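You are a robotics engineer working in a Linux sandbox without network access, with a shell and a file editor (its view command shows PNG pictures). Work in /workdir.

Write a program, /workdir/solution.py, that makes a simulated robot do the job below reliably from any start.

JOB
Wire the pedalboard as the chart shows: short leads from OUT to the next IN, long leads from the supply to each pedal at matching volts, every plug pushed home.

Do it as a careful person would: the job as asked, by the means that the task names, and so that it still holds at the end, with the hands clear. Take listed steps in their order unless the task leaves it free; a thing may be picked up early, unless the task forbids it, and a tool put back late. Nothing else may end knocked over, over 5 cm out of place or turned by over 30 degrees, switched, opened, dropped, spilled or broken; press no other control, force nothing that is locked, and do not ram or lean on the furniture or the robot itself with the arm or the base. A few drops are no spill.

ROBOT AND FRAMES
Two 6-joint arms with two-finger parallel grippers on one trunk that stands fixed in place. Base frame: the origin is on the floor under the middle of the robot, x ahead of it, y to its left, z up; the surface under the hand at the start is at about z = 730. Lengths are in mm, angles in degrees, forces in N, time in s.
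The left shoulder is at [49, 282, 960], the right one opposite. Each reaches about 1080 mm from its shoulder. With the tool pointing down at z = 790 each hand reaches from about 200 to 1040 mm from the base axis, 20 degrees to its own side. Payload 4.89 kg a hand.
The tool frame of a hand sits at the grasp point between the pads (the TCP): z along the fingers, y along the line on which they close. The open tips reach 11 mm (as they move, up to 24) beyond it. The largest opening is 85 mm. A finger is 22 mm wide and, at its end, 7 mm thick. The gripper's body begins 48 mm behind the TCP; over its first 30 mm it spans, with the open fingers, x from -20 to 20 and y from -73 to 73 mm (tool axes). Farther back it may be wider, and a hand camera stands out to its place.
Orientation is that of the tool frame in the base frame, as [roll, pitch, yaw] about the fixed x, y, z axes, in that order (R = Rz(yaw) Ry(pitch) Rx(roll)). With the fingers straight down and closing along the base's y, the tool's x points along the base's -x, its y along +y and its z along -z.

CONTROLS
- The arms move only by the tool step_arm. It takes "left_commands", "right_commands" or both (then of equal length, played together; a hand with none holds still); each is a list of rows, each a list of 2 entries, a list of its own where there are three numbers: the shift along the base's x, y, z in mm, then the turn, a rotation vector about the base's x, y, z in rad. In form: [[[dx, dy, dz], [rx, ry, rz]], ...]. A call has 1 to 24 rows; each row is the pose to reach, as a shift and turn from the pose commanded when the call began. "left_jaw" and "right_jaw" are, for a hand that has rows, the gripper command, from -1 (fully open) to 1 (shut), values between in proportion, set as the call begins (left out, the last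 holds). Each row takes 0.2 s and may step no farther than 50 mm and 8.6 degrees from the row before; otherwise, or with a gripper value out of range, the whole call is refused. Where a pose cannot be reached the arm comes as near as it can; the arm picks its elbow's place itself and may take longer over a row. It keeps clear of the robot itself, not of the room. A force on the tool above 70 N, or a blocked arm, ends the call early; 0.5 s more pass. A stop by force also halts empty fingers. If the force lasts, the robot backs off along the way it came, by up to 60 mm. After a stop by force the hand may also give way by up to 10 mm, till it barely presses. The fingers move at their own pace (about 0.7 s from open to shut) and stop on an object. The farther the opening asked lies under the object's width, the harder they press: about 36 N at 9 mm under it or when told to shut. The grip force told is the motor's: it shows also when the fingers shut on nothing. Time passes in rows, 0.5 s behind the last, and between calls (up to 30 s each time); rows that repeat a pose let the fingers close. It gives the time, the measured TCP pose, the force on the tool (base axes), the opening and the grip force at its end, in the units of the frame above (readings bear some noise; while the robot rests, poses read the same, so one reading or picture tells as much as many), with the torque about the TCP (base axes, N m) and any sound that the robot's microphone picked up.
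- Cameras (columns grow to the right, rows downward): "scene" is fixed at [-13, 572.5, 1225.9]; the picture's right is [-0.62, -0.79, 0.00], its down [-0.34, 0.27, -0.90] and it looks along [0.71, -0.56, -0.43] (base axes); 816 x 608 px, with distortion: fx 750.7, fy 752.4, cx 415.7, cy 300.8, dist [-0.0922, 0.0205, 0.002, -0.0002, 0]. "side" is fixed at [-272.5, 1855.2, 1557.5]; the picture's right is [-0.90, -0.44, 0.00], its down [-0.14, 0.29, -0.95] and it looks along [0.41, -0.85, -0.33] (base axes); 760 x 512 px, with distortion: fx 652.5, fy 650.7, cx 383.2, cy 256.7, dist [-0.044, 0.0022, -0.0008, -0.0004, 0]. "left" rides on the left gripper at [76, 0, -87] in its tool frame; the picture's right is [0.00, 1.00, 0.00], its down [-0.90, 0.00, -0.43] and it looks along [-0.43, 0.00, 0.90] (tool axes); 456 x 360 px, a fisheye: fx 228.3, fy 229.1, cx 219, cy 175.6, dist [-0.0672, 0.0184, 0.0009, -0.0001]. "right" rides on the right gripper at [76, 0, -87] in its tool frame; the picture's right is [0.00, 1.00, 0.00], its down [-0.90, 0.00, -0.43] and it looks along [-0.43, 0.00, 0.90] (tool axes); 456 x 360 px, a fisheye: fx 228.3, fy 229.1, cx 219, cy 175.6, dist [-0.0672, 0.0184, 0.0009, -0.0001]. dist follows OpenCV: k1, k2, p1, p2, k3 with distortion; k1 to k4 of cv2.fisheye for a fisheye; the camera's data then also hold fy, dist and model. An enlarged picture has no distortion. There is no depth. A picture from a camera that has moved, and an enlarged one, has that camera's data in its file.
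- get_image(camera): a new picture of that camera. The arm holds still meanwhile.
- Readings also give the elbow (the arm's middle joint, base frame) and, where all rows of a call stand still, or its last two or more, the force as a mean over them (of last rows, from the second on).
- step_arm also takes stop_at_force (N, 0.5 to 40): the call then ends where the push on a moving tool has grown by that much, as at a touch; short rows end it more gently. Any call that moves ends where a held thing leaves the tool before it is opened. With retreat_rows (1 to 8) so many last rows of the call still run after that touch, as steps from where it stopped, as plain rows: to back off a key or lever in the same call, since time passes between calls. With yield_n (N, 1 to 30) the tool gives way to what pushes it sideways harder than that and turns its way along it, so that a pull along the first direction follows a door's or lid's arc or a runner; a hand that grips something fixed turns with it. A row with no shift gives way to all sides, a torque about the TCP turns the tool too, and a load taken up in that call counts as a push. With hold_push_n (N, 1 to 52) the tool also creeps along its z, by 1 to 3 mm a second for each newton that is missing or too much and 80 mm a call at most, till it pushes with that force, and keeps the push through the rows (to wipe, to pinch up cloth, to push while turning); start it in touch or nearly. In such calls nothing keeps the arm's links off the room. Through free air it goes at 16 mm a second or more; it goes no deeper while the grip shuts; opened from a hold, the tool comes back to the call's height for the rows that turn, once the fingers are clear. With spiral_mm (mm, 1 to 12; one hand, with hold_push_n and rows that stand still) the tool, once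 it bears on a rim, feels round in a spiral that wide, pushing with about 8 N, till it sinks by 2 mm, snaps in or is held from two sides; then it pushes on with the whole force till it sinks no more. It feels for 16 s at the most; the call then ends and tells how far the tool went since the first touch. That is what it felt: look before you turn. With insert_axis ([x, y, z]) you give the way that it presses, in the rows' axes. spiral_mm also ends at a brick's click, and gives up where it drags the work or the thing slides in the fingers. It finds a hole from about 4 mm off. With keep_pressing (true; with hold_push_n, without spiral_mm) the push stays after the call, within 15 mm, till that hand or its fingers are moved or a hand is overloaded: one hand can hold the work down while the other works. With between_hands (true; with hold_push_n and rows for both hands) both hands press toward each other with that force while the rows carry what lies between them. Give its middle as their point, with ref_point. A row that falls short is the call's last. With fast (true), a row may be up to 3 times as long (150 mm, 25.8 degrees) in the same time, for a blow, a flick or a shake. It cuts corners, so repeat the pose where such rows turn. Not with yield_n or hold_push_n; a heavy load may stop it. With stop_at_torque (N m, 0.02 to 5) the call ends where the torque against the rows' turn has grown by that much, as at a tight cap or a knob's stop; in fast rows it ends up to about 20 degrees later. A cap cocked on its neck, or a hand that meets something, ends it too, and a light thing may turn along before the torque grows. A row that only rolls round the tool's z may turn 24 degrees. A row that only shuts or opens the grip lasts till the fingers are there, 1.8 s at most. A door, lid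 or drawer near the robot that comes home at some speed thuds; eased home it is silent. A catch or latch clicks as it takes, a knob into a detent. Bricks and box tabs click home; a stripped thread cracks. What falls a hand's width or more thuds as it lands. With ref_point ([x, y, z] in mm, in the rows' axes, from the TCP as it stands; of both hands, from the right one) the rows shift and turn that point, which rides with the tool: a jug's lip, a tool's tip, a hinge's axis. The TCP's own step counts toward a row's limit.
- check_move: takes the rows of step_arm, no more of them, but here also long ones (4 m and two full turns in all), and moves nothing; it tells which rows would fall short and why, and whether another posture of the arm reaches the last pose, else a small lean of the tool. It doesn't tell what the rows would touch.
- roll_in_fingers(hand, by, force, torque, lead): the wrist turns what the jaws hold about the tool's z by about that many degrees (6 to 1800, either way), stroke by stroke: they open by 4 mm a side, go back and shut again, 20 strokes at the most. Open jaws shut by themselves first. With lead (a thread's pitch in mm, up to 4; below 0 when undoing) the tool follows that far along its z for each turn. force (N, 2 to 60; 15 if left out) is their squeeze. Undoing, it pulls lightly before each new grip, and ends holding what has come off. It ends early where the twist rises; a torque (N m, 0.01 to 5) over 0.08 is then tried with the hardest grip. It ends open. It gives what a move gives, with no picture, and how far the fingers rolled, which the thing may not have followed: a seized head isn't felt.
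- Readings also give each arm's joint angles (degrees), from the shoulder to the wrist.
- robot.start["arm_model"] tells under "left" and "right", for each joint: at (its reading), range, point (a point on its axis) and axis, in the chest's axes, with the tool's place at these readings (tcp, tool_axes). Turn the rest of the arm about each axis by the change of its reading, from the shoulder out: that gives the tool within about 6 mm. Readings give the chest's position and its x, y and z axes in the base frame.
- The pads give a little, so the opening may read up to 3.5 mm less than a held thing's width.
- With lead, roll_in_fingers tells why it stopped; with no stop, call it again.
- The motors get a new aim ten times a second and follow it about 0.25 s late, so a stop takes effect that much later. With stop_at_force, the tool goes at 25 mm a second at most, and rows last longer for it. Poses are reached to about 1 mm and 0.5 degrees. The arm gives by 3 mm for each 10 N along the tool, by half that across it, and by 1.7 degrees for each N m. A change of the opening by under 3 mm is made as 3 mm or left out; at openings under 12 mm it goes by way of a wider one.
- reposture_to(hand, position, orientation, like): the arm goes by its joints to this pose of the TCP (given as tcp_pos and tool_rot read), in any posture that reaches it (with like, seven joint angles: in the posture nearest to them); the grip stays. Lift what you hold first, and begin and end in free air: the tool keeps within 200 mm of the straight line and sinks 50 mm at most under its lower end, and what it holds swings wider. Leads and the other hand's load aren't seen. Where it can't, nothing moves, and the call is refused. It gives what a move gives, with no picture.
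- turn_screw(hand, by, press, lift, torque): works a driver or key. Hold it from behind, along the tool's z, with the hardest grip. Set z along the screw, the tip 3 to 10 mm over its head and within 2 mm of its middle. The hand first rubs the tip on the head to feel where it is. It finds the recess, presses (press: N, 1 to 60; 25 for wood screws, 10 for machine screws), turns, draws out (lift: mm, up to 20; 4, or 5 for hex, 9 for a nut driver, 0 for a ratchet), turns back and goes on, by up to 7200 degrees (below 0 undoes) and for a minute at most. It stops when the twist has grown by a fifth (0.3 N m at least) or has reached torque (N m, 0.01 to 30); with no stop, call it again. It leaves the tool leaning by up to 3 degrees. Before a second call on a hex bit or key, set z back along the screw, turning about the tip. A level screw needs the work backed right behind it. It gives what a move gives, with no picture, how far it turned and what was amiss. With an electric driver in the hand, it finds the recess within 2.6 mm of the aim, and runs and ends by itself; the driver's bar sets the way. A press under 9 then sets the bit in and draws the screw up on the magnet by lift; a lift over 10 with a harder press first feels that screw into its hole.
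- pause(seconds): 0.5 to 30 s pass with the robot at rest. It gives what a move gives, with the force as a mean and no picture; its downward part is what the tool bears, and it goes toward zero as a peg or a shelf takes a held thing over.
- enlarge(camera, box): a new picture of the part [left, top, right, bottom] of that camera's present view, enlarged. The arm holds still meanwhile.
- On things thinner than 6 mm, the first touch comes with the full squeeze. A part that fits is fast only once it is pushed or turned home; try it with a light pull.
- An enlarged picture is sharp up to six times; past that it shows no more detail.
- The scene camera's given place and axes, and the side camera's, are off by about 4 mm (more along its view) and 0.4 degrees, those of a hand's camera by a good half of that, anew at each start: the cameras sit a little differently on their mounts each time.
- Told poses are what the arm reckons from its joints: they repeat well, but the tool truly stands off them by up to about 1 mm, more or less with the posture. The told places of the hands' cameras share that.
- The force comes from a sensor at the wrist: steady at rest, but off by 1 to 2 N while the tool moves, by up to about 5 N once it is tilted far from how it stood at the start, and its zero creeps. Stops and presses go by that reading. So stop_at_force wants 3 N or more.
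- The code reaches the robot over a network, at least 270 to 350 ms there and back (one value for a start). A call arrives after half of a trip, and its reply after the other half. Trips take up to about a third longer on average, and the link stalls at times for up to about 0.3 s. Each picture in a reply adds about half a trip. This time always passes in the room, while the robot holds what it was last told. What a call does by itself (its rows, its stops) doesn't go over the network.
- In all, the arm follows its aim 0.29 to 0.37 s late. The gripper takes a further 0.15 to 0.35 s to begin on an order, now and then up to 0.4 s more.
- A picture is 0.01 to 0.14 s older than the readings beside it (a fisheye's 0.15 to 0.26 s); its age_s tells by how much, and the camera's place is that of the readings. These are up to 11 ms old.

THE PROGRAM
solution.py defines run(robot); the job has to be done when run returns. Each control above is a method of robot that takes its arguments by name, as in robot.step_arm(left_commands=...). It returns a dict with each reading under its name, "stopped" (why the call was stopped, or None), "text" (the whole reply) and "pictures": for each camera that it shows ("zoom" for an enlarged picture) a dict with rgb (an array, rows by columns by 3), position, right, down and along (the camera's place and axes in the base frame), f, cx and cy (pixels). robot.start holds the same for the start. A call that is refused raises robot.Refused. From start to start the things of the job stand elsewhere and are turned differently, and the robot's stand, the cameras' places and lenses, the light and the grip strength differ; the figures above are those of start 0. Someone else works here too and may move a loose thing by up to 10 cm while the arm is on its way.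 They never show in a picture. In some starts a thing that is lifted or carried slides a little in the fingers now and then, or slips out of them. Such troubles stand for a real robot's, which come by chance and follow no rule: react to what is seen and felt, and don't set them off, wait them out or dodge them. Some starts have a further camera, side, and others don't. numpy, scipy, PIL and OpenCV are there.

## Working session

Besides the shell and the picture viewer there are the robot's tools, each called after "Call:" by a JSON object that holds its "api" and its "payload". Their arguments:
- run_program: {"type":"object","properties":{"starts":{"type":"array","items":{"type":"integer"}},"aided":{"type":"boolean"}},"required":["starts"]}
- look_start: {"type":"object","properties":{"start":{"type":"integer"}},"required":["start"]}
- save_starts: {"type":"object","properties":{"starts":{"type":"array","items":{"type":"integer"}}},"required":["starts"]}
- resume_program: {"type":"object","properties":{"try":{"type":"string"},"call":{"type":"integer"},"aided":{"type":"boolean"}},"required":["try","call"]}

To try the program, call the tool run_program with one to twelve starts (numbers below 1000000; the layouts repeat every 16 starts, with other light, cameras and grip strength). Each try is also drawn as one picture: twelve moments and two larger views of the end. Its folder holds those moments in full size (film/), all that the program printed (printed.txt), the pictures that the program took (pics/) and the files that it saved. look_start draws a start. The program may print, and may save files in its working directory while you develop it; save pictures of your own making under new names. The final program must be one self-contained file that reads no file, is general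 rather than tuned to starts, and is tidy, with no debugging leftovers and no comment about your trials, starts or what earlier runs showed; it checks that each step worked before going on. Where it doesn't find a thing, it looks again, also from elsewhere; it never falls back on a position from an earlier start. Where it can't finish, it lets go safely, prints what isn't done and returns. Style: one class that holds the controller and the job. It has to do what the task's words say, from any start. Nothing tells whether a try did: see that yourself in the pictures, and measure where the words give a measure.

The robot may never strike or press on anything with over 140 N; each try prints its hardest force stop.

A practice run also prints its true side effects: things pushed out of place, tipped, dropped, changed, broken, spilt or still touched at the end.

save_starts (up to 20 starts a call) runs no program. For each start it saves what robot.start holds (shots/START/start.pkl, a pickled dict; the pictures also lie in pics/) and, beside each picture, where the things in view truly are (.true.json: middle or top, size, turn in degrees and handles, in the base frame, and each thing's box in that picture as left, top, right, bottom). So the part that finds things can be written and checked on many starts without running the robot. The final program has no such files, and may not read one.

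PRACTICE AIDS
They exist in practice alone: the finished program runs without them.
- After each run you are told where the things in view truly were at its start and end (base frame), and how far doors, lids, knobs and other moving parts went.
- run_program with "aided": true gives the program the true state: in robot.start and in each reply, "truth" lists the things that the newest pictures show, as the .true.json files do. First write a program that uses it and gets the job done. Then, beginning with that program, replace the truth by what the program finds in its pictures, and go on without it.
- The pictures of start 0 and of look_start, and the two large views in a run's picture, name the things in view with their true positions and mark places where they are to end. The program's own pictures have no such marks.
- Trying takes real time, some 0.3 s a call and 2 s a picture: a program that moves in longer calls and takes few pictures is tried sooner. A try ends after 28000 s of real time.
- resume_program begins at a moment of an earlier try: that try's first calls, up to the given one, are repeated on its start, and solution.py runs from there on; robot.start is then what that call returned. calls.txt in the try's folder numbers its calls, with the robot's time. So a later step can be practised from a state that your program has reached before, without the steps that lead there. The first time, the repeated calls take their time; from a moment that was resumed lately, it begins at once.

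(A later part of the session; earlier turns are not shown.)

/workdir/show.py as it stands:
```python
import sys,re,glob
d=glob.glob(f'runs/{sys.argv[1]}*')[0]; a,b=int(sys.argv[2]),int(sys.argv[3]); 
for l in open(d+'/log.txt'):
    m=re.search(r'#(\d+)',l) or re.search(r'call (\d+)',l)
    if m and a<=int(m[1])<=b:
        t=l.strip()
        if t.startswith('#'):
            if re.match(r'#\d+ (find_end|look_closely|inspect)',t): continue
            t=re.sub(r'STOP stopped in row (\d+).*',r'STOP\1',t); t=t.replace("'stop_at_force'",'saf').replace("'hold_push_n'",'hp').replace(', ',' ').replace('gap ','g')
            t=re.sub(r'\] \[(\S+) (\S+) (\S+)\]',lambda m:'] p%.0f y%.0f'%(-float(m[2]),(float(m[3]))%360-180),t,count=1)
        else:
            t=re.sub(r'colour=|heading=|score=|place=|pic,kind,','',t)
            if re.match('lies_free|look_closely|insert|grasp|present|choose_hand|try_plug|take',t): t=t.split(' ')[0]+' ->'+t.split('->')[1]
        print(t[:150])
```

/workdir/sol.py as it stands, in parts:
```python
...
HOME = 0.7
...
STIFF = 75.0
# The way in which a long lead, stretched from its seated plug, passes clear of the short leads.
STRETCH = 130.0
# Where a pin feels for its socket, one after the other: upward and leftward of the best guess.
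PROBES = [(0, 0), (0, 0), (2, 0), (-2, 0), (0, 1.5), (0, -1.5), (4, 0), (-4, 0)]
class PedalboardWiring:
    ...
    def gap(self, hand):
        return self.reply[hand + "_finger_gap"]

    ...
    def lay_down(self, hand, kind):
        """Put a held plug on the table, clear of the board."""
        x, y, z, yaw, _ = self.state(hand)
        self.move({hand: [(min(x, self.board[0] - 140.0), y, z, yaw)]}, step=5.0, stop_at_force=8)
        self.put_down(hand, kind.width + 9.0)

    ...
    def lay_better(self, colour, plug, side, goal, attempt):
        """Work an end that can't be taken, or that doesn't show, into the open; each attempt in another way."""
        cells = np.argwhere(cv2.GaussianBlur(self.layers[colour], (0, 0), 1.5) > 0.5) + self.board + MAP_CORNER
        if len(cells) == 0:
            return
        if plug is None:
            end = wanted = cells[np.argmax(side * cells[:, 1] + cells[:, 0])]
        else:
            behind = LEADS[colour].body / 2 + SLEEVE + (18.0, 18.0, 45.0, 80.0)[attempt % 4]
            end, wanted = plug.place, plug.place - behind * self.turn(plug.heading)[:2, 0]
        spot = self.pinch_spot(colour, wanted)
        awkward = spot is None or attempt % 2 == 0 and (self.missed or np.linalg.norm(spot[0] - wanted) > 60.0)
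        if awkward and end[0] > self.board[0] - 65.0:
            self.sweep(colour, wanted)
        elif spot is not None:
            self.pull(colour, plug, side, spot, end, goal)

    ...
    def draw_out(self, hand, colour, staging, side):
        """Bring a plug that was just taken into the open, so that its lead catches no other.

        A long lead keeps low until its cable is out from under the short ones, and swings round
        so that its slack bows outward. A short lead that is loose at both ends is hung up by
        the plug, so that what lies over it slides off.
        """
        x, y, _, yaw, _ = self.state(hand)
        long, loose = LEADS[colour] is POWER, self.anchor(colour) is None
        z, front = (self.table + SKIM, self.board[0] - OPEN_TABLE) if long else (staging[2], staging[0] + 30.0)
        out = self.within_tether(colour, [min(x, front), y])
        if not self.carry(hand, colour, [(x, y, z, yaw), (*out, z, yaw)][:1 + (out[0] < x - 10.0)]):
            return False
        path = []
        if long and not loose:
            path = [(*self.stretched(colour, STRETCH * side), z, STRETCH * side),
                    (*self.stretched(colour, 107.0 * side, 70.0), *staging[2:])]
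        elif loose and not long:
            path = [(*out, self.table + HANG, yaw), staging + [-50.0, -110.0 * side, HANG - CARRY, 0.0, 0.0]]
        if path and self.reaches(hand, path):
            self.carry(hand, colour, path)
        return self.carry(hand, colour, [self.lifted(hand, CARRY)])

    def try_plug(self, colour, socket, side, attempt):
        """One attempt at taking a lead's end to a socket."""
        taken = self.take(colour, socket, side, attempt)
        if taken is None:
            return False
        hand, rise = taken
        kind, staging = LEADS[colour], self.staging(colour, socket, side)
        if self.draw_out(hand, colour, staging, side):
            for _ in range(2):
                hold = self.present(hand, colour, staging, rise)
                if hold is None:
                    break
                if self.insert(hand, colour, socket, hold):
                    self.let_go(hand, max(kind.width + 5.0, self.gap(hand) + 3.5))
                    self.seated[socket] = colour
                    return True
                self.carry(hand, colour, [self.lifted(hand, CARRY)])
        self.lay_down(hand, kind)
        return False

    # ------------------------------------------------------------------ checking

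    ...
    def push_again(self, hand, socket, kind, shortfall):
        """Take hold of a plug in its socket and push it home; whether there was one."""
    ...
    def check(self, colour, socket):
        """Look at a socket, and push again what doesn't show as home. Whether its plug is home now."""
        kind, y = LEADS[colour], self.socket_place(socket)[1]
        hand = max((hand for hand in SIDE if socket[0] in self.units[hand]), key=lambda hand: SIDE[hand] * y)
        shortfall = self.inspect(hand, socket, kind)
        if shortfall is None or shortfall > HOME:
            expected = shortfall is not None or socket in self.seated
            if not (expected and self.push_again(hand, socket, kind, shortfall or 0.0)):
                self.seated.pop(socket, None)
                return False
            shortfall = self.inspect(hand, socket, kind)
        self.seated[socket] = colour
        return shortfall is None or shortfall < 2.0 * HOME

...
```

View /workdir/v/a.png

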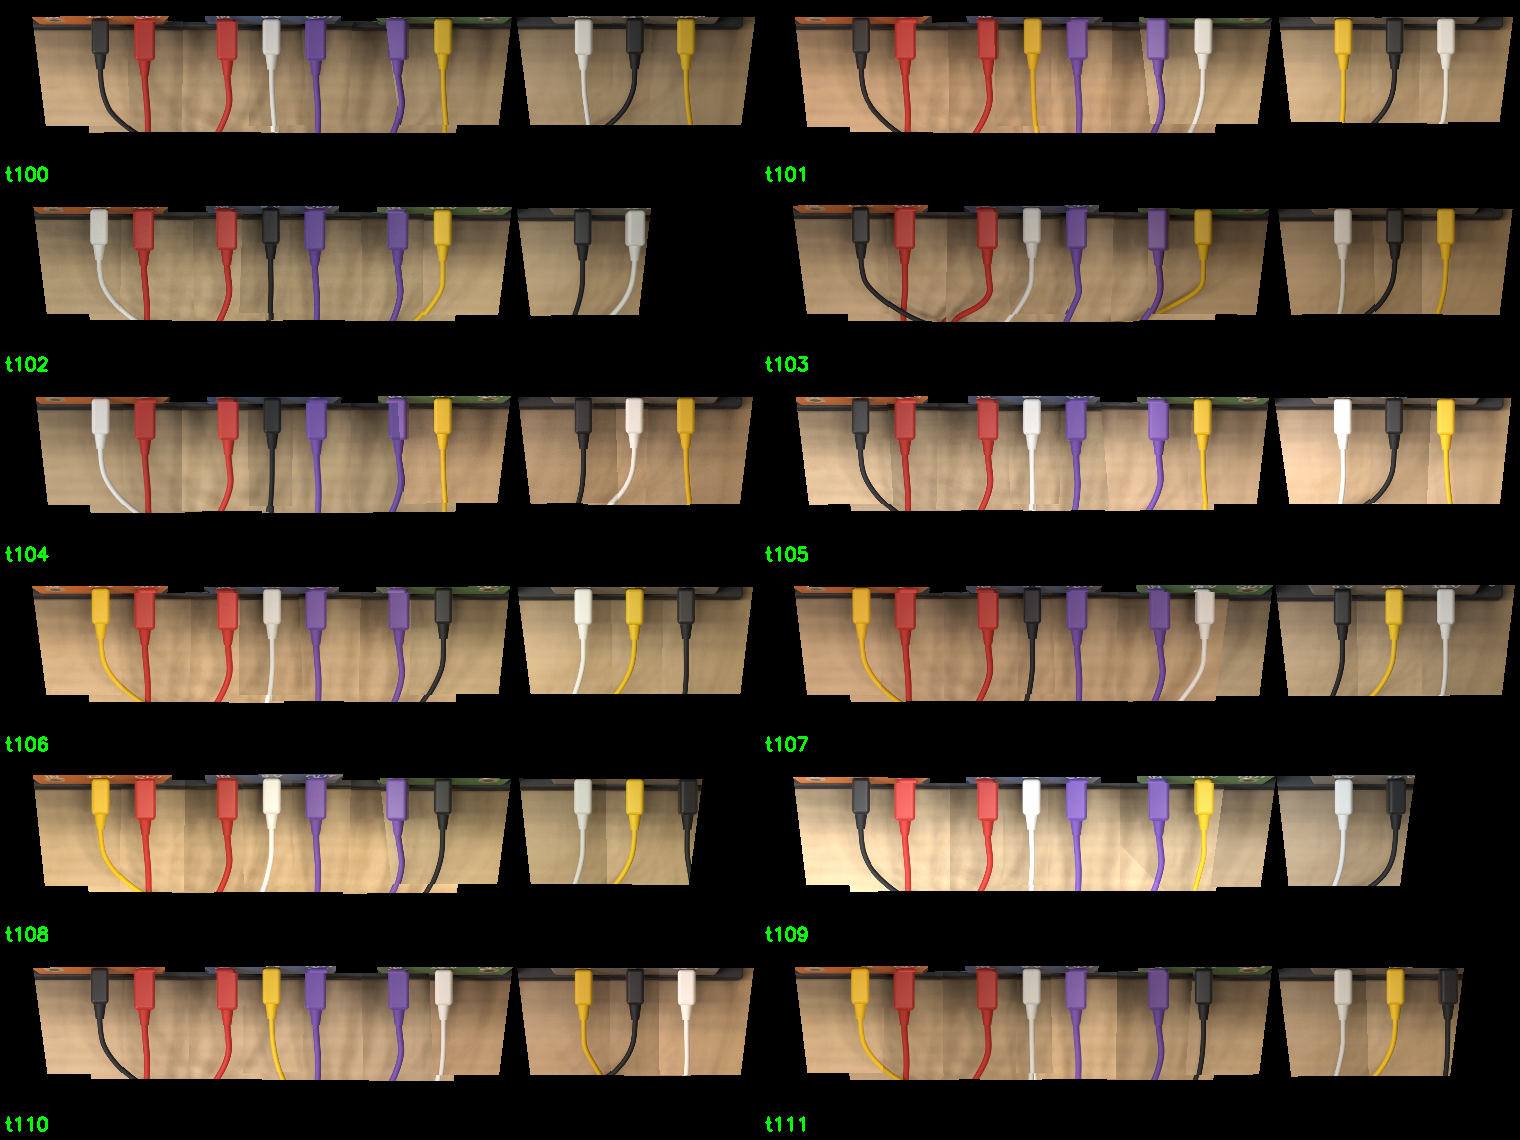

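```bash
cd /workdir; for r in 102 108 109 111; do grep -A3 "push_again (" runs/020_start$r/log.txt | grep -E "push_again \(|inspect \(" | cut -c1-80; done; grep -h "heard" runs/020*/log.txt | sed "s/.*heard': //" | sort | uniq -c; grep -h "heard" runs/020*/log.txt | grep -v push_home | cut -c1-200 | head -20; grep -h "push_home (" runs/020*/log.txt | awk '{print $4}' | sort | uniq -c; grep -h STOP runs/020*/log.txt | awk '{print $2}' | sort | uniq -c
```

```text
  push_again (left,(CHORUS,OUT),kind,0.80) -> True #399 
  inspect (left,(CHORUS,OUT),kind) -> 0.80 #401 
  push_again (left,(DRIVE,OUT),kind,0.80) -> True #415 
  inspect (left,(DRIVE,OUT),kind) -> 0.80 #417 
  push_again (left,(DELAY,IN),kind,0.80) -> True #424 
  inspect (left,(DELAY,IN),kind) -> 0.60 #426 
  push_again (left,(DELAY,IN),kind,1.20) -> True #411 
  inspect (left,(DELAY,IN),kind) -> 0.40 #413 
  push_again (left,(DRIVE,OUT),kind,0.80) -> True #429 
  inspect (left,(DRIVE,OUT),kind) -> 0.60 #431 
  push_again (left,(DRIVE,OUT),kind,0.80) -> True #465 
  inspect (left,(DRIVE,OUT),kind) -> 1.00 #467 
    120 'snap'}
      #240 insert r [704.4, -161.6, 794.2] [-179.9, 0.9, 179.7] F [-5.5, 1.8, 3.3] gap 12.0 gf 43.6 {'stop_at_force': 15}  {'heard': 'snap'}
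      #357 insert l [704.3, 92.0, 791.0] [179.8, -2.6, 179.9] F [-6.1, 2.6, 3.5] gap 12.0 gf 24.1 {'stop_at_force': 15}  {'heard': 'snap'}
      6 False
    120 True
     24 feel_table
      3 grasp
      1 insert
      1 pinch
     10 sweep
```

```bash
cd /workdir; python3 - <<'E'
s=open('sol.py').read()
def rep(a,b):
    global s
    assert s.count(a)==1,(s.count(a),a)
    s=s.replace(a,b)
rep("[(x, y, z, yaw), (*out, z, yaw)][:1 + (out[0] < x - 10.0)]","[(x, y, z, yaw), (*out, z, yaw)]")
rep('''        awkward = spot is None or attempt % 2 == 0 and (self.missed or np.linalg.norm(spot[0] - wanted) > 60.0)
        if awkward and end[0] > self.board[0] - 65.0:''','''        awkward = spot is None or self.missed or np.linalg.norm(spot[0] - wanted) > 60.0
        if awkward and end[0] > self.board[0] - 65.0 and (spot is None or attempt % 2 == 0):''')
rep('''# The way in which a long lead, stretched from its seated plug, passes clear of the short leads.
STRETCH = 130.0
''','''# Ways from a long lead's seated plug: stretched clear of the short leads, and swung toward the board.
STRETCH = 130.0
SWING = 107.0
''')
rep("107.0 * side, 70.0","SWING * side, 70.0")
rep('''        self.lay_down(hand, kind)
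        return False

    # ------------------------------------------------------------------ checking''','''        if self.gap(hand) > 1.0:
            self.lay_down(hand, kind)
        return False

    # ------------------------------------------------------------------ checking''')
rep('''        if shortfall is None or shortfall > HOME:
            expected = shortfall is not None or socket in self.seated
            if not (expected and self.push_again(hand, socket, kind, shortfall or 0.0)):
                self.seated.pop(socket, None)
                return False
''','''        if shortfall is None and socket not in self.seated:
            return False
        if shortfall is None or shortfall > HOME:
            if not self.push_again(hand, socket, kind, shortfall or 0.0):
                self.seated.pop(socket, None)
                return False
''')
open('sol.py','w').write(s)
E
awk 'length>120' sol.py; python3 -c "import sol"; python3 -m pyflakes sol.py 2>/dev/null; cat sol.py dev.py > solution.py; python3 show.py 018_start1020 262 276 | cut -c1-170; grep -h "STOP" runs/018_start1020/log.txt | grep -v "stopped in row" | cut -c1-300; grep -l "leaves\|left the\|slip" runs/*/log.txt | head
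```

```text
find_end (black,-1) -> {black -94.00 0.91 [636.0,-208.0]} #263
lies_free -> True #263
#264 choose_hand l [380.3 380.3 999.8] p0 y0 F [0.6 -1.3 -0.2] g85.3 gf 0.1
choose_hand -> right #265
look_closely -> {black -94.00 0.95 [636.0,-209.0]} #267
lies_free -> True #267
#268 grasp r [636.1 -202.8 819.5] p-0 y-94 F [-0.2 1.1 0.1] g20.8 gf 0.0
#269 grasp r [636.1 -202.7 754.6] p0 y-94 F [-0.3 1.1 1.1] g20.8 gf 0.0 {saf: 4}
#270 grasp r [636.1 -202.7 754.6] p0 y-94 F [-0.7 1.3 1.1] g16.8 gf 28.9
grasp -> -16.40 #270
take -> (right,-16.40) #270
#271 try_plug r [636.9 -202.5 811.4] p0 y-94 F [-0.8 1.5 0.2] g0.0 gf 23.0 {saf: 7} STOP7
#272 lay_down r [583.3 -202.0 812.0] p-0 y-94 F [0.0 1.4 0.3] g0.0 gf 23.8 {saf: 8}
#273 lay_down r [582.7 -202.3 756.6] p0 y-94 F [-1.1 1.9 1.2] g0.0 gf 23.1 {saf: 5}
#274 lay_down r [582.8 -202.3 756.8] p0 y-94 F [-0.8 2.0 0.8] g20.8 gf 0.0
#275 lay_down r [582.9 -202.2 847.9] p-0 y-94 F [-0.6 1.0 0.1] g20.8 gf 0.1
lay_down (right,kind) -> None #275
try_plug -> False #275
TRY (black,(POWER,18 V),-1,1) call 275 t 550.1
runs/015_start53/log.txt
runs/018_start1020/log.txt
runs/018_start1021/log.txt
```

```bash
cd /workdir; grep -h "leaves\|left the\|slip" runs/*/log.txt | cut -c1-230; python3 - <<'E'
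import glob,re
for d in sorted(glob.glob('runs/01[5-9]*')+glob.glob('runs/02*')):
    L=open(d+'/log.txt').read().splitlines()
    for i,l in enumerate(L):
        m=re.match(r'\s+grasp \((\w+),\{colour=(\w+).*-> (\S+) #(\d+)',l)
        if m and m[3]!='None':
            g=float(re.search(r'gap (\S+)',L[i-1])[1]); w=14 if m[2] in('red','purple') else 12
            if abs(g-w)>0.6:
                j=next(k for k in range(i,len(L)) if L[k].startswith('try_plug'))
                gs=[re.search(r'gap (\S+)',x)[1] for x in L[i:j] if x.strip().startswith('#')]
                print(d[5:],m[2],m[4],g,gs[:9],L[j].split('->')[1])
E
```

```text
      #320 pull_clear l [563.5, -48.2, 756.8] [179.9, -0.2, -121.3] F [-0.3, 0.5, 1.7] gap 0.0 {'stop_at_force': 5} STOP stopped in row 7 (left hand): the held thing left the tool; the commanded pose is now the  
      #271 try_plug r [636.9, -202.5, 811.4] [180.0, -0.4, 86.4] F [-0.8, 1.5, 0.2] gap 0.0 gf 23.0 {'stop_at_force': 7} STOP stopped in row 7 (right hand): the held thing left the tool; the commanded pose is now the 
      #259 pull l [569.1, -65.4, 785.0] [-179.9, 0.0, -93.5] F [-0.2, 0.3, -0.1] gap 0.0 gf 21.5 {'stop_at_force': 7} STOP stopped in row 21 (left hand): the held thing left the tool; the commanded pose is now the 
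017_start61 white 12 16.8 ['16.8', '16.8', '16.8', '16.8', '16.8', '16.8', '16.8', '16.8', '16.8']  True #26 
018_start1013 purple 757 15.2 ['15.5', '15.5', '15.5', '15.5', '22.9', '22.9']  False #763 
018_start1020 black 270 16.8 ['0.0', '0.0', '0.0', '20.8', '20.8']  False #275 
018_start1020 black 287 16.8 ['16.8', '16.8', '16.8', '16.8', '16.8', '16.8', '16.8', '16.8', '16.0']  False #313 
020_start111 black 358 14.0 ['12.5', '12.0', '12.0', '12.0', '12.0', '12.0', '12.0', '12.0', '12.0']  True #376 
```

Call:
{"api": "run_program", "payload": {"starts": [112,113,114,115,130,133,135,141,142,143,151,158], "aided": true}}

```text
start 112: the program ran to its end; ended at 989 s after 483 calls; force stops 0; side effects: none; picture: runs/021_start112/film.png
truly, at the start (base frame, mm): red patch lead middle [682.0, 245.0, 736.0]; red patch plug middle [716.0, 358.0, 737.0], turned 162.0 degrees; red patch plug middle [638.0, 135.0, 737.0], turned -20.0 degrees; purple patch lead middle [713.0, -199.0, 733.0]; purple patch plug middle [705.0, -81.0, 737.0], turned 99.0 degrees; purple patch plug middle [725.0, -316.0, 737.0], turned 104.0 degrees; black power lead middle [677.0, 59.0, 732.0]; black power plug middle [666.0, 305.0, 736.0], turned -85.0 degrees; black power plug middle [689.0, -186.0, 736.0], turned -78.0 degrees; white power lead middle [618.0, 39.0, 732.0]; white power plug middle [633.0, 285.0, 736.0], turned 85.0 degrees; white power plug middle [603.0, -206.0, 736.0], turned 78.0 degrees; yellow power lead middle [537.0, 121.0, 732.0]; yellow power plug middle [596.0, 360.0, 736.0], turned 76.0 degrees; yellow power plug middle [479.0, -117.0, 736.0], turned 94.0 degrees; wiring chart middle [953.0, 14.0, 863.0], turned -89.0 degrees
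truly, at the end (base frame, mm): red patch lead middle [648.0, 151.0, 764.0]; red patch plug middle [720.0, 181.0, 771.0], turned 90.0 degrees; red patch plug middle [720.0, 123.0, 771.0], turned 90.0 degrees; purple patch lead middle [648.0, 34.0, 762.0]; purple patch plug middle [720.0, 61.0, 771.0], turned -110.0 degrees; purple patch plug middle [720.0, 3.0, 771.0], turned 6.0 degrees; black power lead middle [596.0, -5.0, 747.0]; black power plug middle [712.0, 92.0, 771.0], turned -112.0 degrees; black power plug middle [712.0, -126.0, 771.0], turned -30.0 degrees; white power lead middle [629.0, 25.0, 762.0]; white power plug middle [712.0, 212.0, 771.0], turned -106.0 degrees; white power plug middle [712.0, -162.0, 771.0], turned -72.0 degrees; yellow power lead middle [597.0, -90.0, 748.0]; yellow power plug middle [712.0, -28.0, 771.0], turned -127.0 degrees; yellow power plug middle [712.0, -198.0, 771.0], turned -23.0 degrees
truly, parts that move: mailer right inner wall turns from 90 (shut) to 0 (open) degrees: -0 at the start, -0 to -0 on the way, -0 at the end

start 113: the program ran to its end; ended at 958 s after 497 calls; force stops 0; side effects: none; picture: runs/021_start113/film.png
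truly, at the start (base frame, mm): red patch lead middle [666.0, 234.0, 733.0]; red patch plug middle [680.0, 351.0, 737.0], turned 89.0 degrees; red patch plug middle [653.0, 117.0, 737.0], turned 88.0 degrees; purple patch lead middle [666.0, -191.0, 733.0]; purple patch plug middle [645.0, -75.0, 737.0], turned 105.0 degrees; purple patch plug middle [686.0, -307.0, 737.0], turned 106.0 degrees; black power lead middle [578.0, -57.0, 732.0]; black power plug middle [551.0, 187.0, 736.0], turned 97.0 degrees; black power plug middle [606.0, -301.0, 736.0], turned 86.0 degrees; white power lead middle [555.0, 53.0, 732.0]; white power plug middle [557.0, 299.0, 736.0], turned 31.0 degrees; white power plug middle [552.0, -193.0, 736.0], turned 86.0 degrees; yellow power lead middle [531.0, -123.0, 732.0]; yellow power plug middle [501.0, 120.0, 736.0], turned 99.0 degrees; yellow power plug middle [560.0, -367.0, 736.0], turned 109.0 degrees; wiring chart middle [903.0, 81.0, 863.0], turned -89.0 degrees
truly, at the end (base frame, mm): red patch lead middle [600.0, 153.0, 757.0]; red patch plug middle [670.0, 181.0, 771.0], turned -133.0 degrees; red patch plug middle [670.0, 123.0, 771.0], turned -4.0 degrees; purple patch lead middle [598.0, 34.0, 762.0]; purple patch plug middle [670.0, 61.0, 771.0], turned 118.0 degrees; purple patch plug middle [670.0, 3.0, 771.0], turned 2.0 degrees; black power lead middle [545.0, -8.0, 748.0]; black power plug middle [662.0, 92.0, 771.0], turned 160.0 degrees; black power plug middle [662.0, -126.0, 771.0], turned -5.0 degrees; white power lead middle [541.0, -103.0, 745.0]; white power plug middle [662.0, -28.0, 771.0], turned -156.0 degrees; white power plug middle [662.0, -198.0, 771.0], turned -6.0 degrees; yellow power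 lead middle [580.0, 22.0, 759.0]; yellow power plug middle [662.0, 212.0, 771.0], turned 168.0 degrees; yellow power plug middle [662.0, -162.0, 771.0], turned -6.0 degrees

start 114: the program ran to its end; ended at 1107 s after 527 calls; force stops 0; side effects: none; picture: runs/021_start114/film.png
truly, at the start (base frame, mm): red patch lead middle [672.0, 205.0, 735.0]; red patch plug middle [710.0, 317.0, 737.0], turned 59.0 degrees; red patch plug middle [629.0, 95.0, 737.0], turned 67.0 degrees; purple patch lead middle [672.0, -173.0, 733.0]; purple patch plug middle [667.0, -55.0, 737.0], turned 97.0 degrees; purple patch plug middle [675.0, -291.0, 737.0], turned 98.0 degrees; black power lead middle [634.0, -69.0, 733.0]; black power plug middle [689.0, 169.0, 736.0], turned 80.0 degrees; black power plug middle [576.0, -306.0, 736.0], turned 17.0 degrees; white power lead middle [657.0, 145.0, 734.0]; white power plug middle [606.0, 385.0, 736.0], turned 99.0 degrees; white power plug middle [708.0, -95.0, 736.0], turned 109.0 degrees; yellow power lead middle [612.0, -23.0, 733.0]; yellow power plug middle [606.0, 223.0, 736.0], turned -84.0 degrees; yellow power plug middle [614.0, -268.0, 736.0], turned 94.0 degrees; wiring chart middle [951.0, 20.0, 863.0], turned -90.0 degrees
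truly, at the end (base frame, mm): red patch lead middle [650.0, 151.0, 776.0]; red patch plug middle [720.0, 181.0, 771.0], turned 160.0 degrees; red patch plug middle [720.0, 123.0, 771.0], turned 90.0 degrees; purple patch lead middle [648.0, 34.0, 761.0]; purple patch plug middle [720.0, 61.0, 771.0], turned 158.0 degrees; purple patch plug middle [720.0, 3.0, 771.0], turned 28.0 degrees; black power lead middle [598.0, -86.0, 747.0]; black power plug middle [712.0, -28.0, 771.0], turned -179.0 degrees; black power plug middle [712.0, -198.0, 771.0], turned -4.0 degrees; white power lead middle [605.0, 7.0, 749.0]; white power plug middle [712.0, 92.0, 771.0], turned -93.0 degrees; white power plug middle [712.0, -126.0, 771.0], turned 95.0 degrees; yellow power lead middle [630.0, 19.0, 761.0]; yellow power plug middle [712.0, 212.0, 771.0], turned -149.0 degrees; yellow power plug middle [712.0, -162.0, 771.0], turned 25.0 degrees

start 115: the program ran to its end; ended at 882 s after 406 calls; force stops 0; side effects: none; picture: runs/021_start115/film.png
truly, at the start (base frame, mm): red patch lead middle [739.0, 145.0, 733.0]; red patch plug middle [758.0, 262.0, 737.0], turned 86.0 degrees; red patch plug middle [720.0, 29.0, 737.0], turned 85.0 degrees; purple patch lead middle [749.0, -265.0, 735.0]; purple patch plug middle [700.0, -158.0, 737.0], turned 115.0 degrees; purple patch plug middle [789.0, -376.0, 737.0], turned -77.0 degrees; black power lead middle [708.0, -77.0, 733.0]; black power plug middle [649.0, 162.0, 736.0], turned 105.0 degrees; black power plug middle [753.0, -318.0, 736.0], turned -75.0 degrees; white power lead middle [692.0, -8.0, 732.0]; white power plug middle [684.0, 234.0, 736.0], turned 70.0 degrees; white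 power plug middle [694.0, -253.0, 736.0], turned 86.0 degrees; yellow power lead middle [591.0, -45.0, 732.0]; yellow power plug middle [569.0, 199.0, 736.0], turned 94.0 degrees; yellow power plug middle [613.0, -290.0, 736.0], turned 113.0 degrees; wiring chart middle [1001.0, -80.0, 863.0], turned -90.0 degrees
truly, at the end (base frame, mm): red patch lead middle [698.0, 53.0, 761.0]; red patch plug middle [770.0, 81.0, 771.0], turned -158.0 degrees; red patch plug middle [770.0, 23.0, 771.0], turned 0.0 degrees; purple patch lead middle [698.0, -66.0, 761.0]; purple patch plug middle [770.0, -39.0, 771.0], turned -150.0 degrees; purple patch plug middle [770.0, -97.0, 771.0], turned -13.0 degrees; black power lead middle [662.0, -82.0, 748.0]; black power plug middle [762.0, -8.0, 771.0], turned 157.0 degrees; black power plug middle [762.0, -226.0, 771.0], turned 0.0 degrees; white power lead middle [680.0, -77.0, 754.0]; white power plug middle [762.0, 112.0, 771.0], turned 158.0 degrees; white power plug middle [762.0, -262.0, 771.0], turned 63.0 degrees; yellow power lead middle [639.0, -213.0, 747.0]; yellow power plug middle [762.0, -128.0, 771.0], turned -162.0 degrees; yellow power plug middle [762.0, -298.0, 771.0], turned -9.0 degrees
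truly, parts that move: mailer right inner wall turns from 90 (shut) to 0 (open) degrees: -0 at the start, -0 to -0 on the way, -0 at the end

start 130: the program ran to its end; ended at 949 s after 444 calls; force stops 0; side effects: none; picture: runs/021_start130/film.png
truly, at the start (base frame, mm): red patch lead middle [672.0, 205.0, 735.0]; red patch plug middle [710.0, 317.0, 737.0], turned 59.0 degrees; red patch plug middle [629.0, 95.0, 737.0], turned 67.0 degrees; purple patch lead middle [672.0, -173.0, 733.0]; purple patch plug middle [667.0, -55.0, 737.0], turned 97.0 degrees; purple patch plug middle [675.0, -291.0, 737.0], turned 98.0 degrees; black power lead middle [634.0, -69.0, 733.0]; black power plug middle [689.0, 169.0, 736.0], turned 80.0 degrees; black power plug middle [576.0, -306.0, 736.0], turned 17.0 degrees; white power lead middle [657.0, 145.0, 734.0]; white power plug middle [606.0, 385.0, 736.0], turned 99.0 degrees; white power plug middle [708.0, -95.0, 736.0], turned 109.0 degrees; yellow power lead middle [612.0, -23.0, 733.0]; yellow power plug middle [606.0, 223.0, 736.0], turned -84.0 degrees; yellow power plug middle [614.0, -268.0, 736.0], turned 94.0 degrees; wiring chart middle [951.0, 20.0, 863.0], turned -90.0 degrees
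truly, at the end (base frame, mm): red patch lead middle [648.0, 153.0, 761.0]; red patch plug middle [720.0, 181.0, 771.0], turned 171.0 degrees; red patch plug middle [720.0, 123.0, 771.0], turned 10.0 degrees; purple patch lead middle [649.0, 36.0, 761.0]; purple patch plug middle [720.0, 61.0, 771.0], turned -174.0 degrees; purple patch plug middle [720.0, 3.0, 771.0], turned 7.0 degrees; black power lead middle [598.0, -91.0, 746.0]; black power plug middle [712.0, -28.0, 771.0], turned 168.0 degrees; black power plug middle [712.0, -198.0, 771.0], turned 24.0 degrees; white power lead middle [607.0, 8.0, 750.0]; white power plug middle [712.0, 92.0, 771.0], turned -22.0 degrees; white power plug middle [712.0, -126.0, 771.0], turned -169.0 degrees; yellow power lead middle [630.0, 20.0, 759.0]; yellow power plug middle [712.0, 212.0, 771.0], turned 157.0 degrees; yellow power plug middle [711.0, -162.0, 770.0], turned -11.0 degrees
truly, parts that move: mailer right inner wall turns from 90 (shut) to 0 (open) degrees: -0 at the start, -0 to -0 on the way, -0 at the end

start 133: the program ran to its end; ended at 961 s after 439 calls; force stops 0; side effects: none; picture: runs/021_start133/film.png
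truly, at the start (base frame, mm): red patch lead middle [757.0, 217.0, 734.0]; red patch plug middle [741.0, 334.0, 737.0], turned 22.0 degrees; red patch plug middle [775.0, 100.0, 738.0], turned 179.0 degrees; purple patch lead middle [788.0, -151.0, 733.0]; purple patch plug middle [770.0, -35.0, 737.0], turned 104.0 degrees; purple patch plug middle [806.0, -268.0, 737.0], turned 105.0 degrees; black power lead middle [702.0, -83.0, 732.0]; black power plug middle [731.0, 161.0, 736.0], turned -59.0 degrees; black power plug middle [671.0, -327.0, 736.0], turned -81.0 degrees; white power lead middle [656.0, 76.0, 732.0]; white power plug middle [630.0, 320.0, 736.0], turned 97.0 degrees; white power plug middle [682.0, -169.0, 736.0], turned 93.0 degrees; yellow power lead middle [737.0, -11.0, 732.0]; yellow power plug middle [788.0, 230.0, 736.0], turned -99.0 degrees; yellow power plug middle [694.0, -253.0, 736.0], turned -112.0 degrees
truly, at the end (base frame, mm): red patch lead middle [748.0, 154.0, 761.0]; red patch plug middle [820.0, 181.0, 771.0], turned -156.0 degrees; red patch plug middle [820.0, 123.0, 771.0], turned 15.0 degrees; purple patch lead middle [748.0, 34.0, 762.0]; purple patch plug middle [820.0, 61.0, 771.0], turned -127.0 degrees; purple patch plug middle [820.0, 3.0, 771.0], turned -21.0 degrees; black power lead middle [699.0, -90.0, 748.0]; black power plug middle [812.0, -28.0, 771.0], turned 166.0 degrees; black power plug middle [812.0, -198.0, 771.0], turned 30.0 degrees; white power lead middle [729.0, 24.0, 759.0]; white power plug middle [812.0, 212.0, 771.0], turned -144.0 degrees; white power plug middle [812.0, -162.0, 771.0], turned -9.0 degrees; yellow power lead middle [697.0, -1.0, 747.0]; yellow power plug middle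 [812.0, 92.0, 771.0], turned 165.0 degrees; yellow power plug middle [812.0, -126.0, 771.0], turned 22.0 degrees

start 135: the program ran to its end; ended at 1070 s after 517 calls; force stops 0; side effects: none; picture: runs/021_start135/film.png
truly, at the start (base frame, mm): red patch lead middle [690.0, 227.0, 734.0]; red patch plug middle [726.0, 340.0, 737.0], turned 67.0 degrees; red patch plug middle [650.0, 116.0, 737.0], turned 70.0 degrees; purple patch lead middle [696.0, -181.0, 735.0]; purple patch plug middle [654.0, -71.0, 737.0], turned 111.0 degrees; purple patch plug middle [733.0, -293.0, 737.0], turned 124.0 degrees; black power lead middle [696.0, -44.0, 732.0]; black power plug middle [715.0, 200.0, 736.0], turned 78.0 degrees; black power plug middle [675.0, -288.0, 736.0], turned 89.0 degrees; white power lead middle [676.0, 151.0, 733.0]; white power plug middle [651.0, 394.0, 736.0], turned 74.0 degrees; white power plug middle [713.0, -91.0, 736.0], turned 103.0 degrees; yellow power lead middle [512.0, -61.0, 732.0]; yellow power plug middle [554.0, 181.0, 736.0], turned 79.0 degrees; yellow power plug middle [470.0, -303.0, 736.0], turned 98.0 degrees
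truly, at the end (base frame, mm): red patch lead middle [648.0, 153.0, 761.0]; red patch plug middle [720.0, 181.0, 771.0], turned 106.0 degrees; red patch plug middle [720.0, 123.0, 771.0], turned -69.0 degrees; purple patch lead middle [648.0, 30.0, 770.0]; purple patch plug middle [720.0, 61.0, 771.0], turned 26.0 degrees; purple patch plug middle [720.0, 3.0, 771.0], turned 157.0 degrees; black power lead middle [633.0, 21.0, 755.0]; black power plug middle [712.0, 212.0, 771.0], turned 86.0 degrees; black power plug middle [712.0, -162.0, 771.0], turned 33.0 degrees; white power lead middle [600.0, 3.0, 747.0]; white power plug middle [712.0, 92.0, 771.0], turned 40.0 degrees; white power plug middle [712.0, -126.0, 771.0], turned 67.0 degrees; yellow power lead middle [593.0, -101.0, 745.0]; yellow power plug middle [712.0, -28.0, 771.0], turned -159.0 degrees; yellow power plug middle [712.0, -198.0, 771.0], turned -35.0 degrees

start 141: the program ran to its end; ended at 1250 s after 597 calls; force stops 0; side effects: none; picture: runs/021_start141/film.png
truly, at the start (base frame, mm): red patch lead middle [687.0, 141.0, 733.0]; red patch plug middle [676.0, 259.0, 737.0], turned 173.0 degrees; red patch plug middle [698.0, 24.0, 740.0], turned -2.0 degrees; purple patch lead middle [657.0, -75.0, 733.0]; purple patch plug middle [631.0, 40.0, 737.0], turned 108.0 degrees; purple patch plug middle [684.0, -190.0, 737.0], turned 110.0 degrees; black power lead middle [684.0, -64.0, 732.0]; black power plug middle [622.0, 173.0, 736.0], turned 104.0 degrees; black power plug middle [749.0, -301.0, 736.0], turned 104.0 degrees; white power lead middle [710.0, -72.0, 733.0]; white power plug middle [693.0, 173.0, 738.0], turned 2.0 degrees; white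 power plug middle [700.0, -315.0, 736.0], turned 128.0 degrees; yellow power lead middle [556.0, 52.0, 732.0]; yellow power plug middle [562.0, 298.0, 736.0], turned 88.0 degrees; yellow power plug middle [550.0, -193.0, 736.0], turned 107.0 degrees
truly, at the end (base frame, mm): red patch lead middle [648.0, 152.0, 767.0]; red patch plug middle [720.0, 181.0, 771.0], turned 90.0 degrees; red patch plug middle [720.0, 123.0, 771.0], turned 90.0 degrees; purple patch lead middle [648.0, 34.0, 761.0]; purple patch plug middle [720.0, 61.0, 771.0], turned -125.0 degrees; purple patch plug middle [720.0, 3.0, 771.0], turned 49.0 degrees; black power lead middle [613.0, 12.0, 749.0]; black power plug middle [712.0, 92.0, 771.0], turned 179.0 degrees; black power plug middle [712.0, -126.0, 771.0], turned -21.0 degrees; white power lead middle [592.0, -123.0, 747.0]; white power plug middle [711.0, -28.0, 770.0], turned -177.0 degrees; white power plug middle [712.0, -198.0, 771.0], turned 15.0 degrees; yellow power lead middle [630.0, 26.0, 757.0]; yellow power plug middle [712.0, 212.0, 771.0], turned 168.0 degrees; yellow power plug middle [712.0, -162.0, 771.0], turned 19.0 degrees

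start 142: the program ran to its end; ended at 1129 s after 547 calls; force stops 0; side effects: none; picture: runs/021_start142/film.png
truly, at the start (base frame, mm): red patch lead middle [677.0, 227.0, 733.0]; red patch plug middle [671.0, 345.0, 737.0], turned 98.0 degrees; red patch plug middle [683.0, 109.0, 737.0], turned 97.0 degrees; purple patch lead middle [694.0, -129.0, 733.0]; purple patch plug middle [685.0, -12.0, 737.0], turned 99.0 degrees; purple patch plug middle [702.0, -247.0, 737.0], turned 101.0 degrees; black power lead middle [633.0, 119.0, 733.0]; black power plug middle [571.0, 357.0, 736.0], turned 16.0 degrees; black power plug middle [701.0, -117.0, 738.0], turned -163.0 degrees; white power lead middle [623.0, -91.0, 732.0]; white power plug middle [635.0, 152.0, 736.0], turned 84.0 degrees; white power plug middle [607.0, -331.0, 736.0], turned 63.0 degrees; yellow power lead middle [577.0, -26.0, 733.0]; yellow power plug middle [512.0, 211.0, 736.0], turned -12.0 degrees; yellow power plug middle [646.0, -261.0, 736.0], turned 116.0 degrees
truly, at the end (base frame, mm): red patch lead middle [651.0, 154.0, 779.0]; red patch plug middle [720.0, 181.0, 771.0], turned -40.0 degrees; red patch plug middle [720.0, 123.0, 771.0], turned 162.0 degrees; purple patch lead middle [649.0, 34.0, 761.0]; purple patch plug middle [720.0, 61.0, 771.0], turned 133.0 degrees; purple patch plug middle [720.0, 3.0, 771.0], turned -15.0 degrees; black power lead middle [635.0, 23.0, 747.0]; black power plug middle [712.0, 212.0, 771.0], turned 172.0 degrees; black power plug middle [712.0, -162.0, 771.0], turned -51.0 degrees; white power lead middle [592.0, -94.0, 747.0]; white power plug middle [712.0, -28.0, 771.0], turned -66.0 degrees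; white power plug middle [712.0, -198.0, 771.0], turned -11.0 degrees; yellow power lead middle [601.0, -38.0, 748.0]; yellow power plug middle [712.0, 92.0, 771.0], turned 168.0 degrees; yellow power plug middle [712.0, -126.0, 771.0], turned 18.0 degrees

start 143: the program ran to its end; ended at 1024 s after 496 calls; force stops 0; side effects: none; picture: runs/021_start143/film.png
truly, at the start (base frame, mm): red patch lead middle [679.0, 306.0, 733.0]; red patch plug middle [726.0, 414.0, 737.0], turned 73.0 degrees; red patch plug middle [635.0, 196.0, 737.0], turned 73.0 degrees; purple patch lead middle [604.0, -113.0, 735.0]; purple patch plug middle [565.0, -2.0, 737.0], turned 111.0 degrees; purple patch plug middle [629.0, -228.0, 737.0], turned 103.0 degrees; black power lead middle [601.0, 32.0, 732.0]; black power plug middle [632.0, 275.0, 736.0], turned 74.0 degrees; black power plug middle [574.0, -212.0, 736.0], turned -87.0 degrees; white power lead middle [635.0, 118.0, 732.0]; white power plug middle [610.0, 362.0, 736.0], turned 97.0 degrees; white power plug middle [661.0, -127.0, 736.0], turned 90.0 degrees; yellow power lead middle [513.0, -105.0, 732.0]; yellow power plug middle [478.0, 138.0, 736.0], turned 97.0 degrees; yellow power plug middle [548.0, -348.0, 736.0], turned 116.0 degrees; wiring chart middle [901.0, 20.0, 863.0], turned -90.0 degrees
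truly, at the end (base frame, mm): red patch lead middle [599.0, 154.0, 760.0]; red patch plug middle [670.0, 181.0, 771.0], turned 123.0 degrees; red patch plug middle [670.0, 123.0, 771.0], turned 19.0 degrees; purple patch lead middle [598.0, 34.0, 762.0]; purple patch plug middle [670.0, 61.0, 771.0], turned 118.0 degrees; purple patch plug middle [670.0, 3.0, 771.0], turned 45.0 degrees; black power lead middle [580.0, 24.0, 759.0]; black power plug middle [662.0, 212.0, 771.0], turned 35.0 degrees; black power plug middle [662.0, -162.0, 771.0], turned 73.0 degrees; white power lead middle [557.0, -47.0, 747.0]; white power plug middle [662.0, 92.0, 771.0], turned 96.0 degrees; white power plug middle [662.0, -126.0, 771.0], turned 15.0 degrees; yellow power lead middle [547.0, -97.0, 747.0]; yellow power plug middle [662.0, -28.0, 771.0], turned 40.0 degrees; yellow power plug middle [662.0, -198.0, 771.0], turned -62.0 degrees

start 151: the program ran to its end; ended at 956 s after 452 calls; force stops 0; side effects: none; picture: runs/021_start151/film.png
truly, at the start (base frame, mm): red patch lead middle [690.0, 227.0, 734.0]; red patch plug middle [726.0, 340.0, 737.0], turned 67.0 degrees; red patch plug middle [650.0, 116.0, 737.0], turned 70.0 degrees; purple patch lead middle [696.0, -181.0, 735.0]; purple patch plug middle [654.0, -71.0, 737.0], turned 111.0 degrees; purple patch plug middle [733.0, -293.0, 737.0], turned 124.0 degrees; black power lead middle [696.0, -44.0, 732.0]; black power plug middle [715.0, 200.0, 736.0], turned 78.0 degrees; black power plug middle [675.0, -288.0, 736.0], turned 89.0 degrees; white power lead middle [676.0, 151.0, 733.0]; white power plug middle [651.0, 394.0, 736.0], turned 74.0 degrees; white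 power plug middle [713.0, -91.0, 736.0], turned 103.0 degrees; yellow power lead middle [512.0, -61.0, 732.0]; yellow power plug middle [554.0, 181.0, 736.0], turned 79.0 degrees; yellow power plug middle [470.0, -303.0, 736.0], turned 98.0 degrees
truly, at the end (base frame, mm): red patch lead middle [648.0, 152.0, 761.0]; red patch plug middle [720.0, 181.0, 771.0], turned -146.0 degrees; red patch plug middle [720.0, 123.0, 771.0], turned -16.0 degrees; purple patch lead middle [648.0, 34.0, 761.0]; purple patch plug middle [720.0, 61.0, 771.0], turned 139.0 degrees; purple patch plug middle [720.0, 3.0, 771.0], turned 19.0 degrees; black power lead middle [598.0, 1.0, 746.0]; black power plug middle [712.0, 92.0, 771.0], turned -164.0 degrees; black power plug middle [712.0, -126.0, 771.0], turned 30.0 degrees; white power lead middle [631.0, 24.0, 757.0]; white power plug middle [712.0, 212.0, 771.0], turned 168.0 degrees; white power plug middle [712.0, -162.0, 771.0], turned 8.0 degrees; yellow power lead middle [588.0, -113.0, 747.0]; yellow power plug middle [712.0, -28.0, 771.0], turned 175.0 degrees; yellow power plug middle [712.0, -198.0, 771.0], turned 24.0 degrees

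start 158: the program ran to its end; ended at 1013 s after 491 calls; force stops 0; side effects: none; picture: runs/021_start158/film.png
truly, at the start (base frame, mm): red patch lead middle [677.0, 227.0, 733.0]; red patch plug middle [671.0, 345.0, 737.0], turned 98.0 degrees; red patch plug middle [683.0, 109.0, 737.0], turned 97.0 degrees; purple patch lead middle [694.0, -129.0, 733.0]; purple patch plug middle [685.0, -12.0, 737.0], turned 99.0 degrees; purple patch plug middle [702.0, -247.0, 737.0], turned 101.0 degrees; black power lead middle [633.0, 119.0, 733.0]; black power plug middle [571.0, 357.0, 736.0], turned 16.0 degrees; black power plug middle [701.0, -117.0, 738.0], turned -163.0 degrees; white power lead middle [623.0, -91.0, 732.0]; white power plug middle [635.0, 152.0, 736.0], turned 84.0 degrees; white power plug middle [607.0, -331.0, 736.0], turned 63.0 degrees; yellow power lead middle [577.0, -26.0, 733.0]; yellow power plug middle [512.0, 211.0, 736.0], turned -12.0 degrees; yellow power plug middle [646.0, -261.0, 736.0], turned 116.0 degrees
truly, at the end (base frame, mm): red patch lead middle [648.0, 154.0, 761.0]; red patch plug middle [720.0, 181.0, 771.0], turned 165.0 degrees; red patch plug middle [720.0, 123.0, 771.0], turned 13.0 degrees; purple patch lead middle [648.0, 34.0, 761.0]; purple patch plug middle [720.0, 61.0, 771.0], turned -159.0 degrees; purple patch plug middle [720.0, 3.0, 771.0], turned 6.0 degrees; black power lead middle [597.0, -2.0, 747.0]; black power plug middle [712.0, 92.0, 771.0], turned 160.0 degrees; black power plug middle [712.0, -126.0, 771.0], turned 31.0 degrees; white power lead middle [595.0, -93.0, 748.0]; white power plug middle [712.0, -28.0, 771.0], turned -45.0 degrees;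 white power plug middle [712.0, -198.0, 771.0], turned 51.0 degrees; yellow power lead middle [632.0, 20.0, 761.0]; yellow power plug middle [712.0, 212.0, 771.0], turned 161.0 degrees; yellow power plug middle [712.0, -162.0, 771.0], turned 13.0 degrees
truly, parts that move: mailer right inner wall turns from 90 (shut) to 0 (open) degrees: -0 at the start, -0 to -0 on the way, -0 at the end
```

```bash
cd /workdir; cp sol.py sol_v7.py; python3 ov.py 021; for r in 130 141; do grep "inspect (" runs/021_start$r/log.txt | awk '{printf "%s ", $(NF-1)}'; echo; done
```

```text
021_start112 END real 830 sim 989 boa 
    clear[WP@0] r:DROUT r:CHIN p:CHOUT[u@147] p:DEIN b:PO9[GP@208] b:PO9 w:PO12 y:PO18 y:DE18 b:CH9[NW@365] b:CH9[NP@378] b:CH9 w:DR12
021_start113 END real 832 sim 958 boa 
    clear[xPP@0] r:DROUT r:CHIN p:CHOUT[NW@147] p:CHOUT p:DEIN b:PO9 y:PO12 w:PO18 w:DE18[C@324] w:DE18[FxP@333] w:DE18[FxP@352] w:DE18 b:CH9 y:DR12
021_start114 END real 879 sim 1107 bo 
    clear[PWPP@0] r:DROUT[NP@122] r:DROUT r:CHIN[NP@171] r:CHIN p:CHOUT[GP@216] p:CHOUT p:DEIN w:PO9 y:PO12 b:PO18 b:DE18[GP@385] b:DE18 w:CH9 y:DR12
021_start115 END real 720 sim 882 boa 
    clear[PW@0] r:DROUT r:CHIN p:CHOUT p:DEIN b:PO9 w:PO12 y:PO18 y:DE18 b:CH9 w:DR12
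021_start130 END real 788 sim 949 boa 
    clear[PWPP@0] r:DROUT r:CHIN p:CHOUT[u@181] p:DEIN[u@214] w:PO9 y:PO12 b:PO18 b:DE18 w:CH9 y:DR12
021_start133 END real 755 sim 961 boa 
    clear[PW@0] r:DROUT r:CHIN[u@117] p:CHOUT[NW@147] p:CHOUT p:DEIN y:PO9 w:PO12 b:PO18 b:DE18 y:CH9 w:DR12 AGAINDELAY,IN 0.80@416 AGAINCHORUS,IN 1.00@432
021_start135 END real 849 sim 1070 bo 
    clear[WPWWPP@0] r:DROUT r:CHIN p:CHOUT[GP@208] p:CHOUT p:DEIN w:PO9 b:PO12 y:PO18 y:DE18(b) w:CH9 b:DR12
021_start141 END real 998 sim 1250 bo 
    clear[PWPWPWP@0] r:DROUT[ML@166] r:DROUT[bIML@194] r:DROUT[GP@236] r:DROUT r:CHIN p:CHOUT p:DEIN b:PO9[NP@379] b:PO9 y:PO12 w:PO18 w:DE18 b:CH9 y:DR12
021_start142 END real 925 sim 1129 bo 
    clear[PWP@0] r:DROUT r:CHIN[uIIL@137] r:CHIN p:CHOUT[NW@214] p:CHOUT[GP@227] p:CHOUT p:DEIN y:PO9 b:PO12 w:PO18 w:DE18[GP@396] w:DE18 y:CH9 b:DR12 AGAINDELAY,IN 1.00@534
021_start143 END real 852 sim 1024 bo 
    clear[WPPPPP@0] r:DROUT r:CHIN[u@185] p:CHOUT[u@215] p:DEIN w:PO9[NP@276] w:PO9 b:PO12 y:PO18 y:DE18[u@378] w:CH9 b:DR12
021_start151 END real 753 sim 956 boa 
    clear[WPWP@0] r:DROUT[NP@117] r:DROUT r:CHIN p:CHOUT p:DEIN b:PO9 w:PO12 y:PO18 y:DE18 b:CH9 w:DR12
021_start158 END real 852 sim 1013 bo 
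    clear[PWP@0] r:DROUT r:CHIN[u@137] p:CHOUT[NW@167] p:CHOUT[GP@180] p:CHOUT p:DEIN b:PO9 y:PO12 w:PO18 w:DE18[GP@349] w:DE18 b:CH9 y:DR12
0.00 -0.40 -0.80 0.00 0.00 0.00 -0.20 0.20 0.20 0.00 
0.00 0.00 0.40 -0.20 0.20 0.40 0.40 0.40 0.40 0.20 
```

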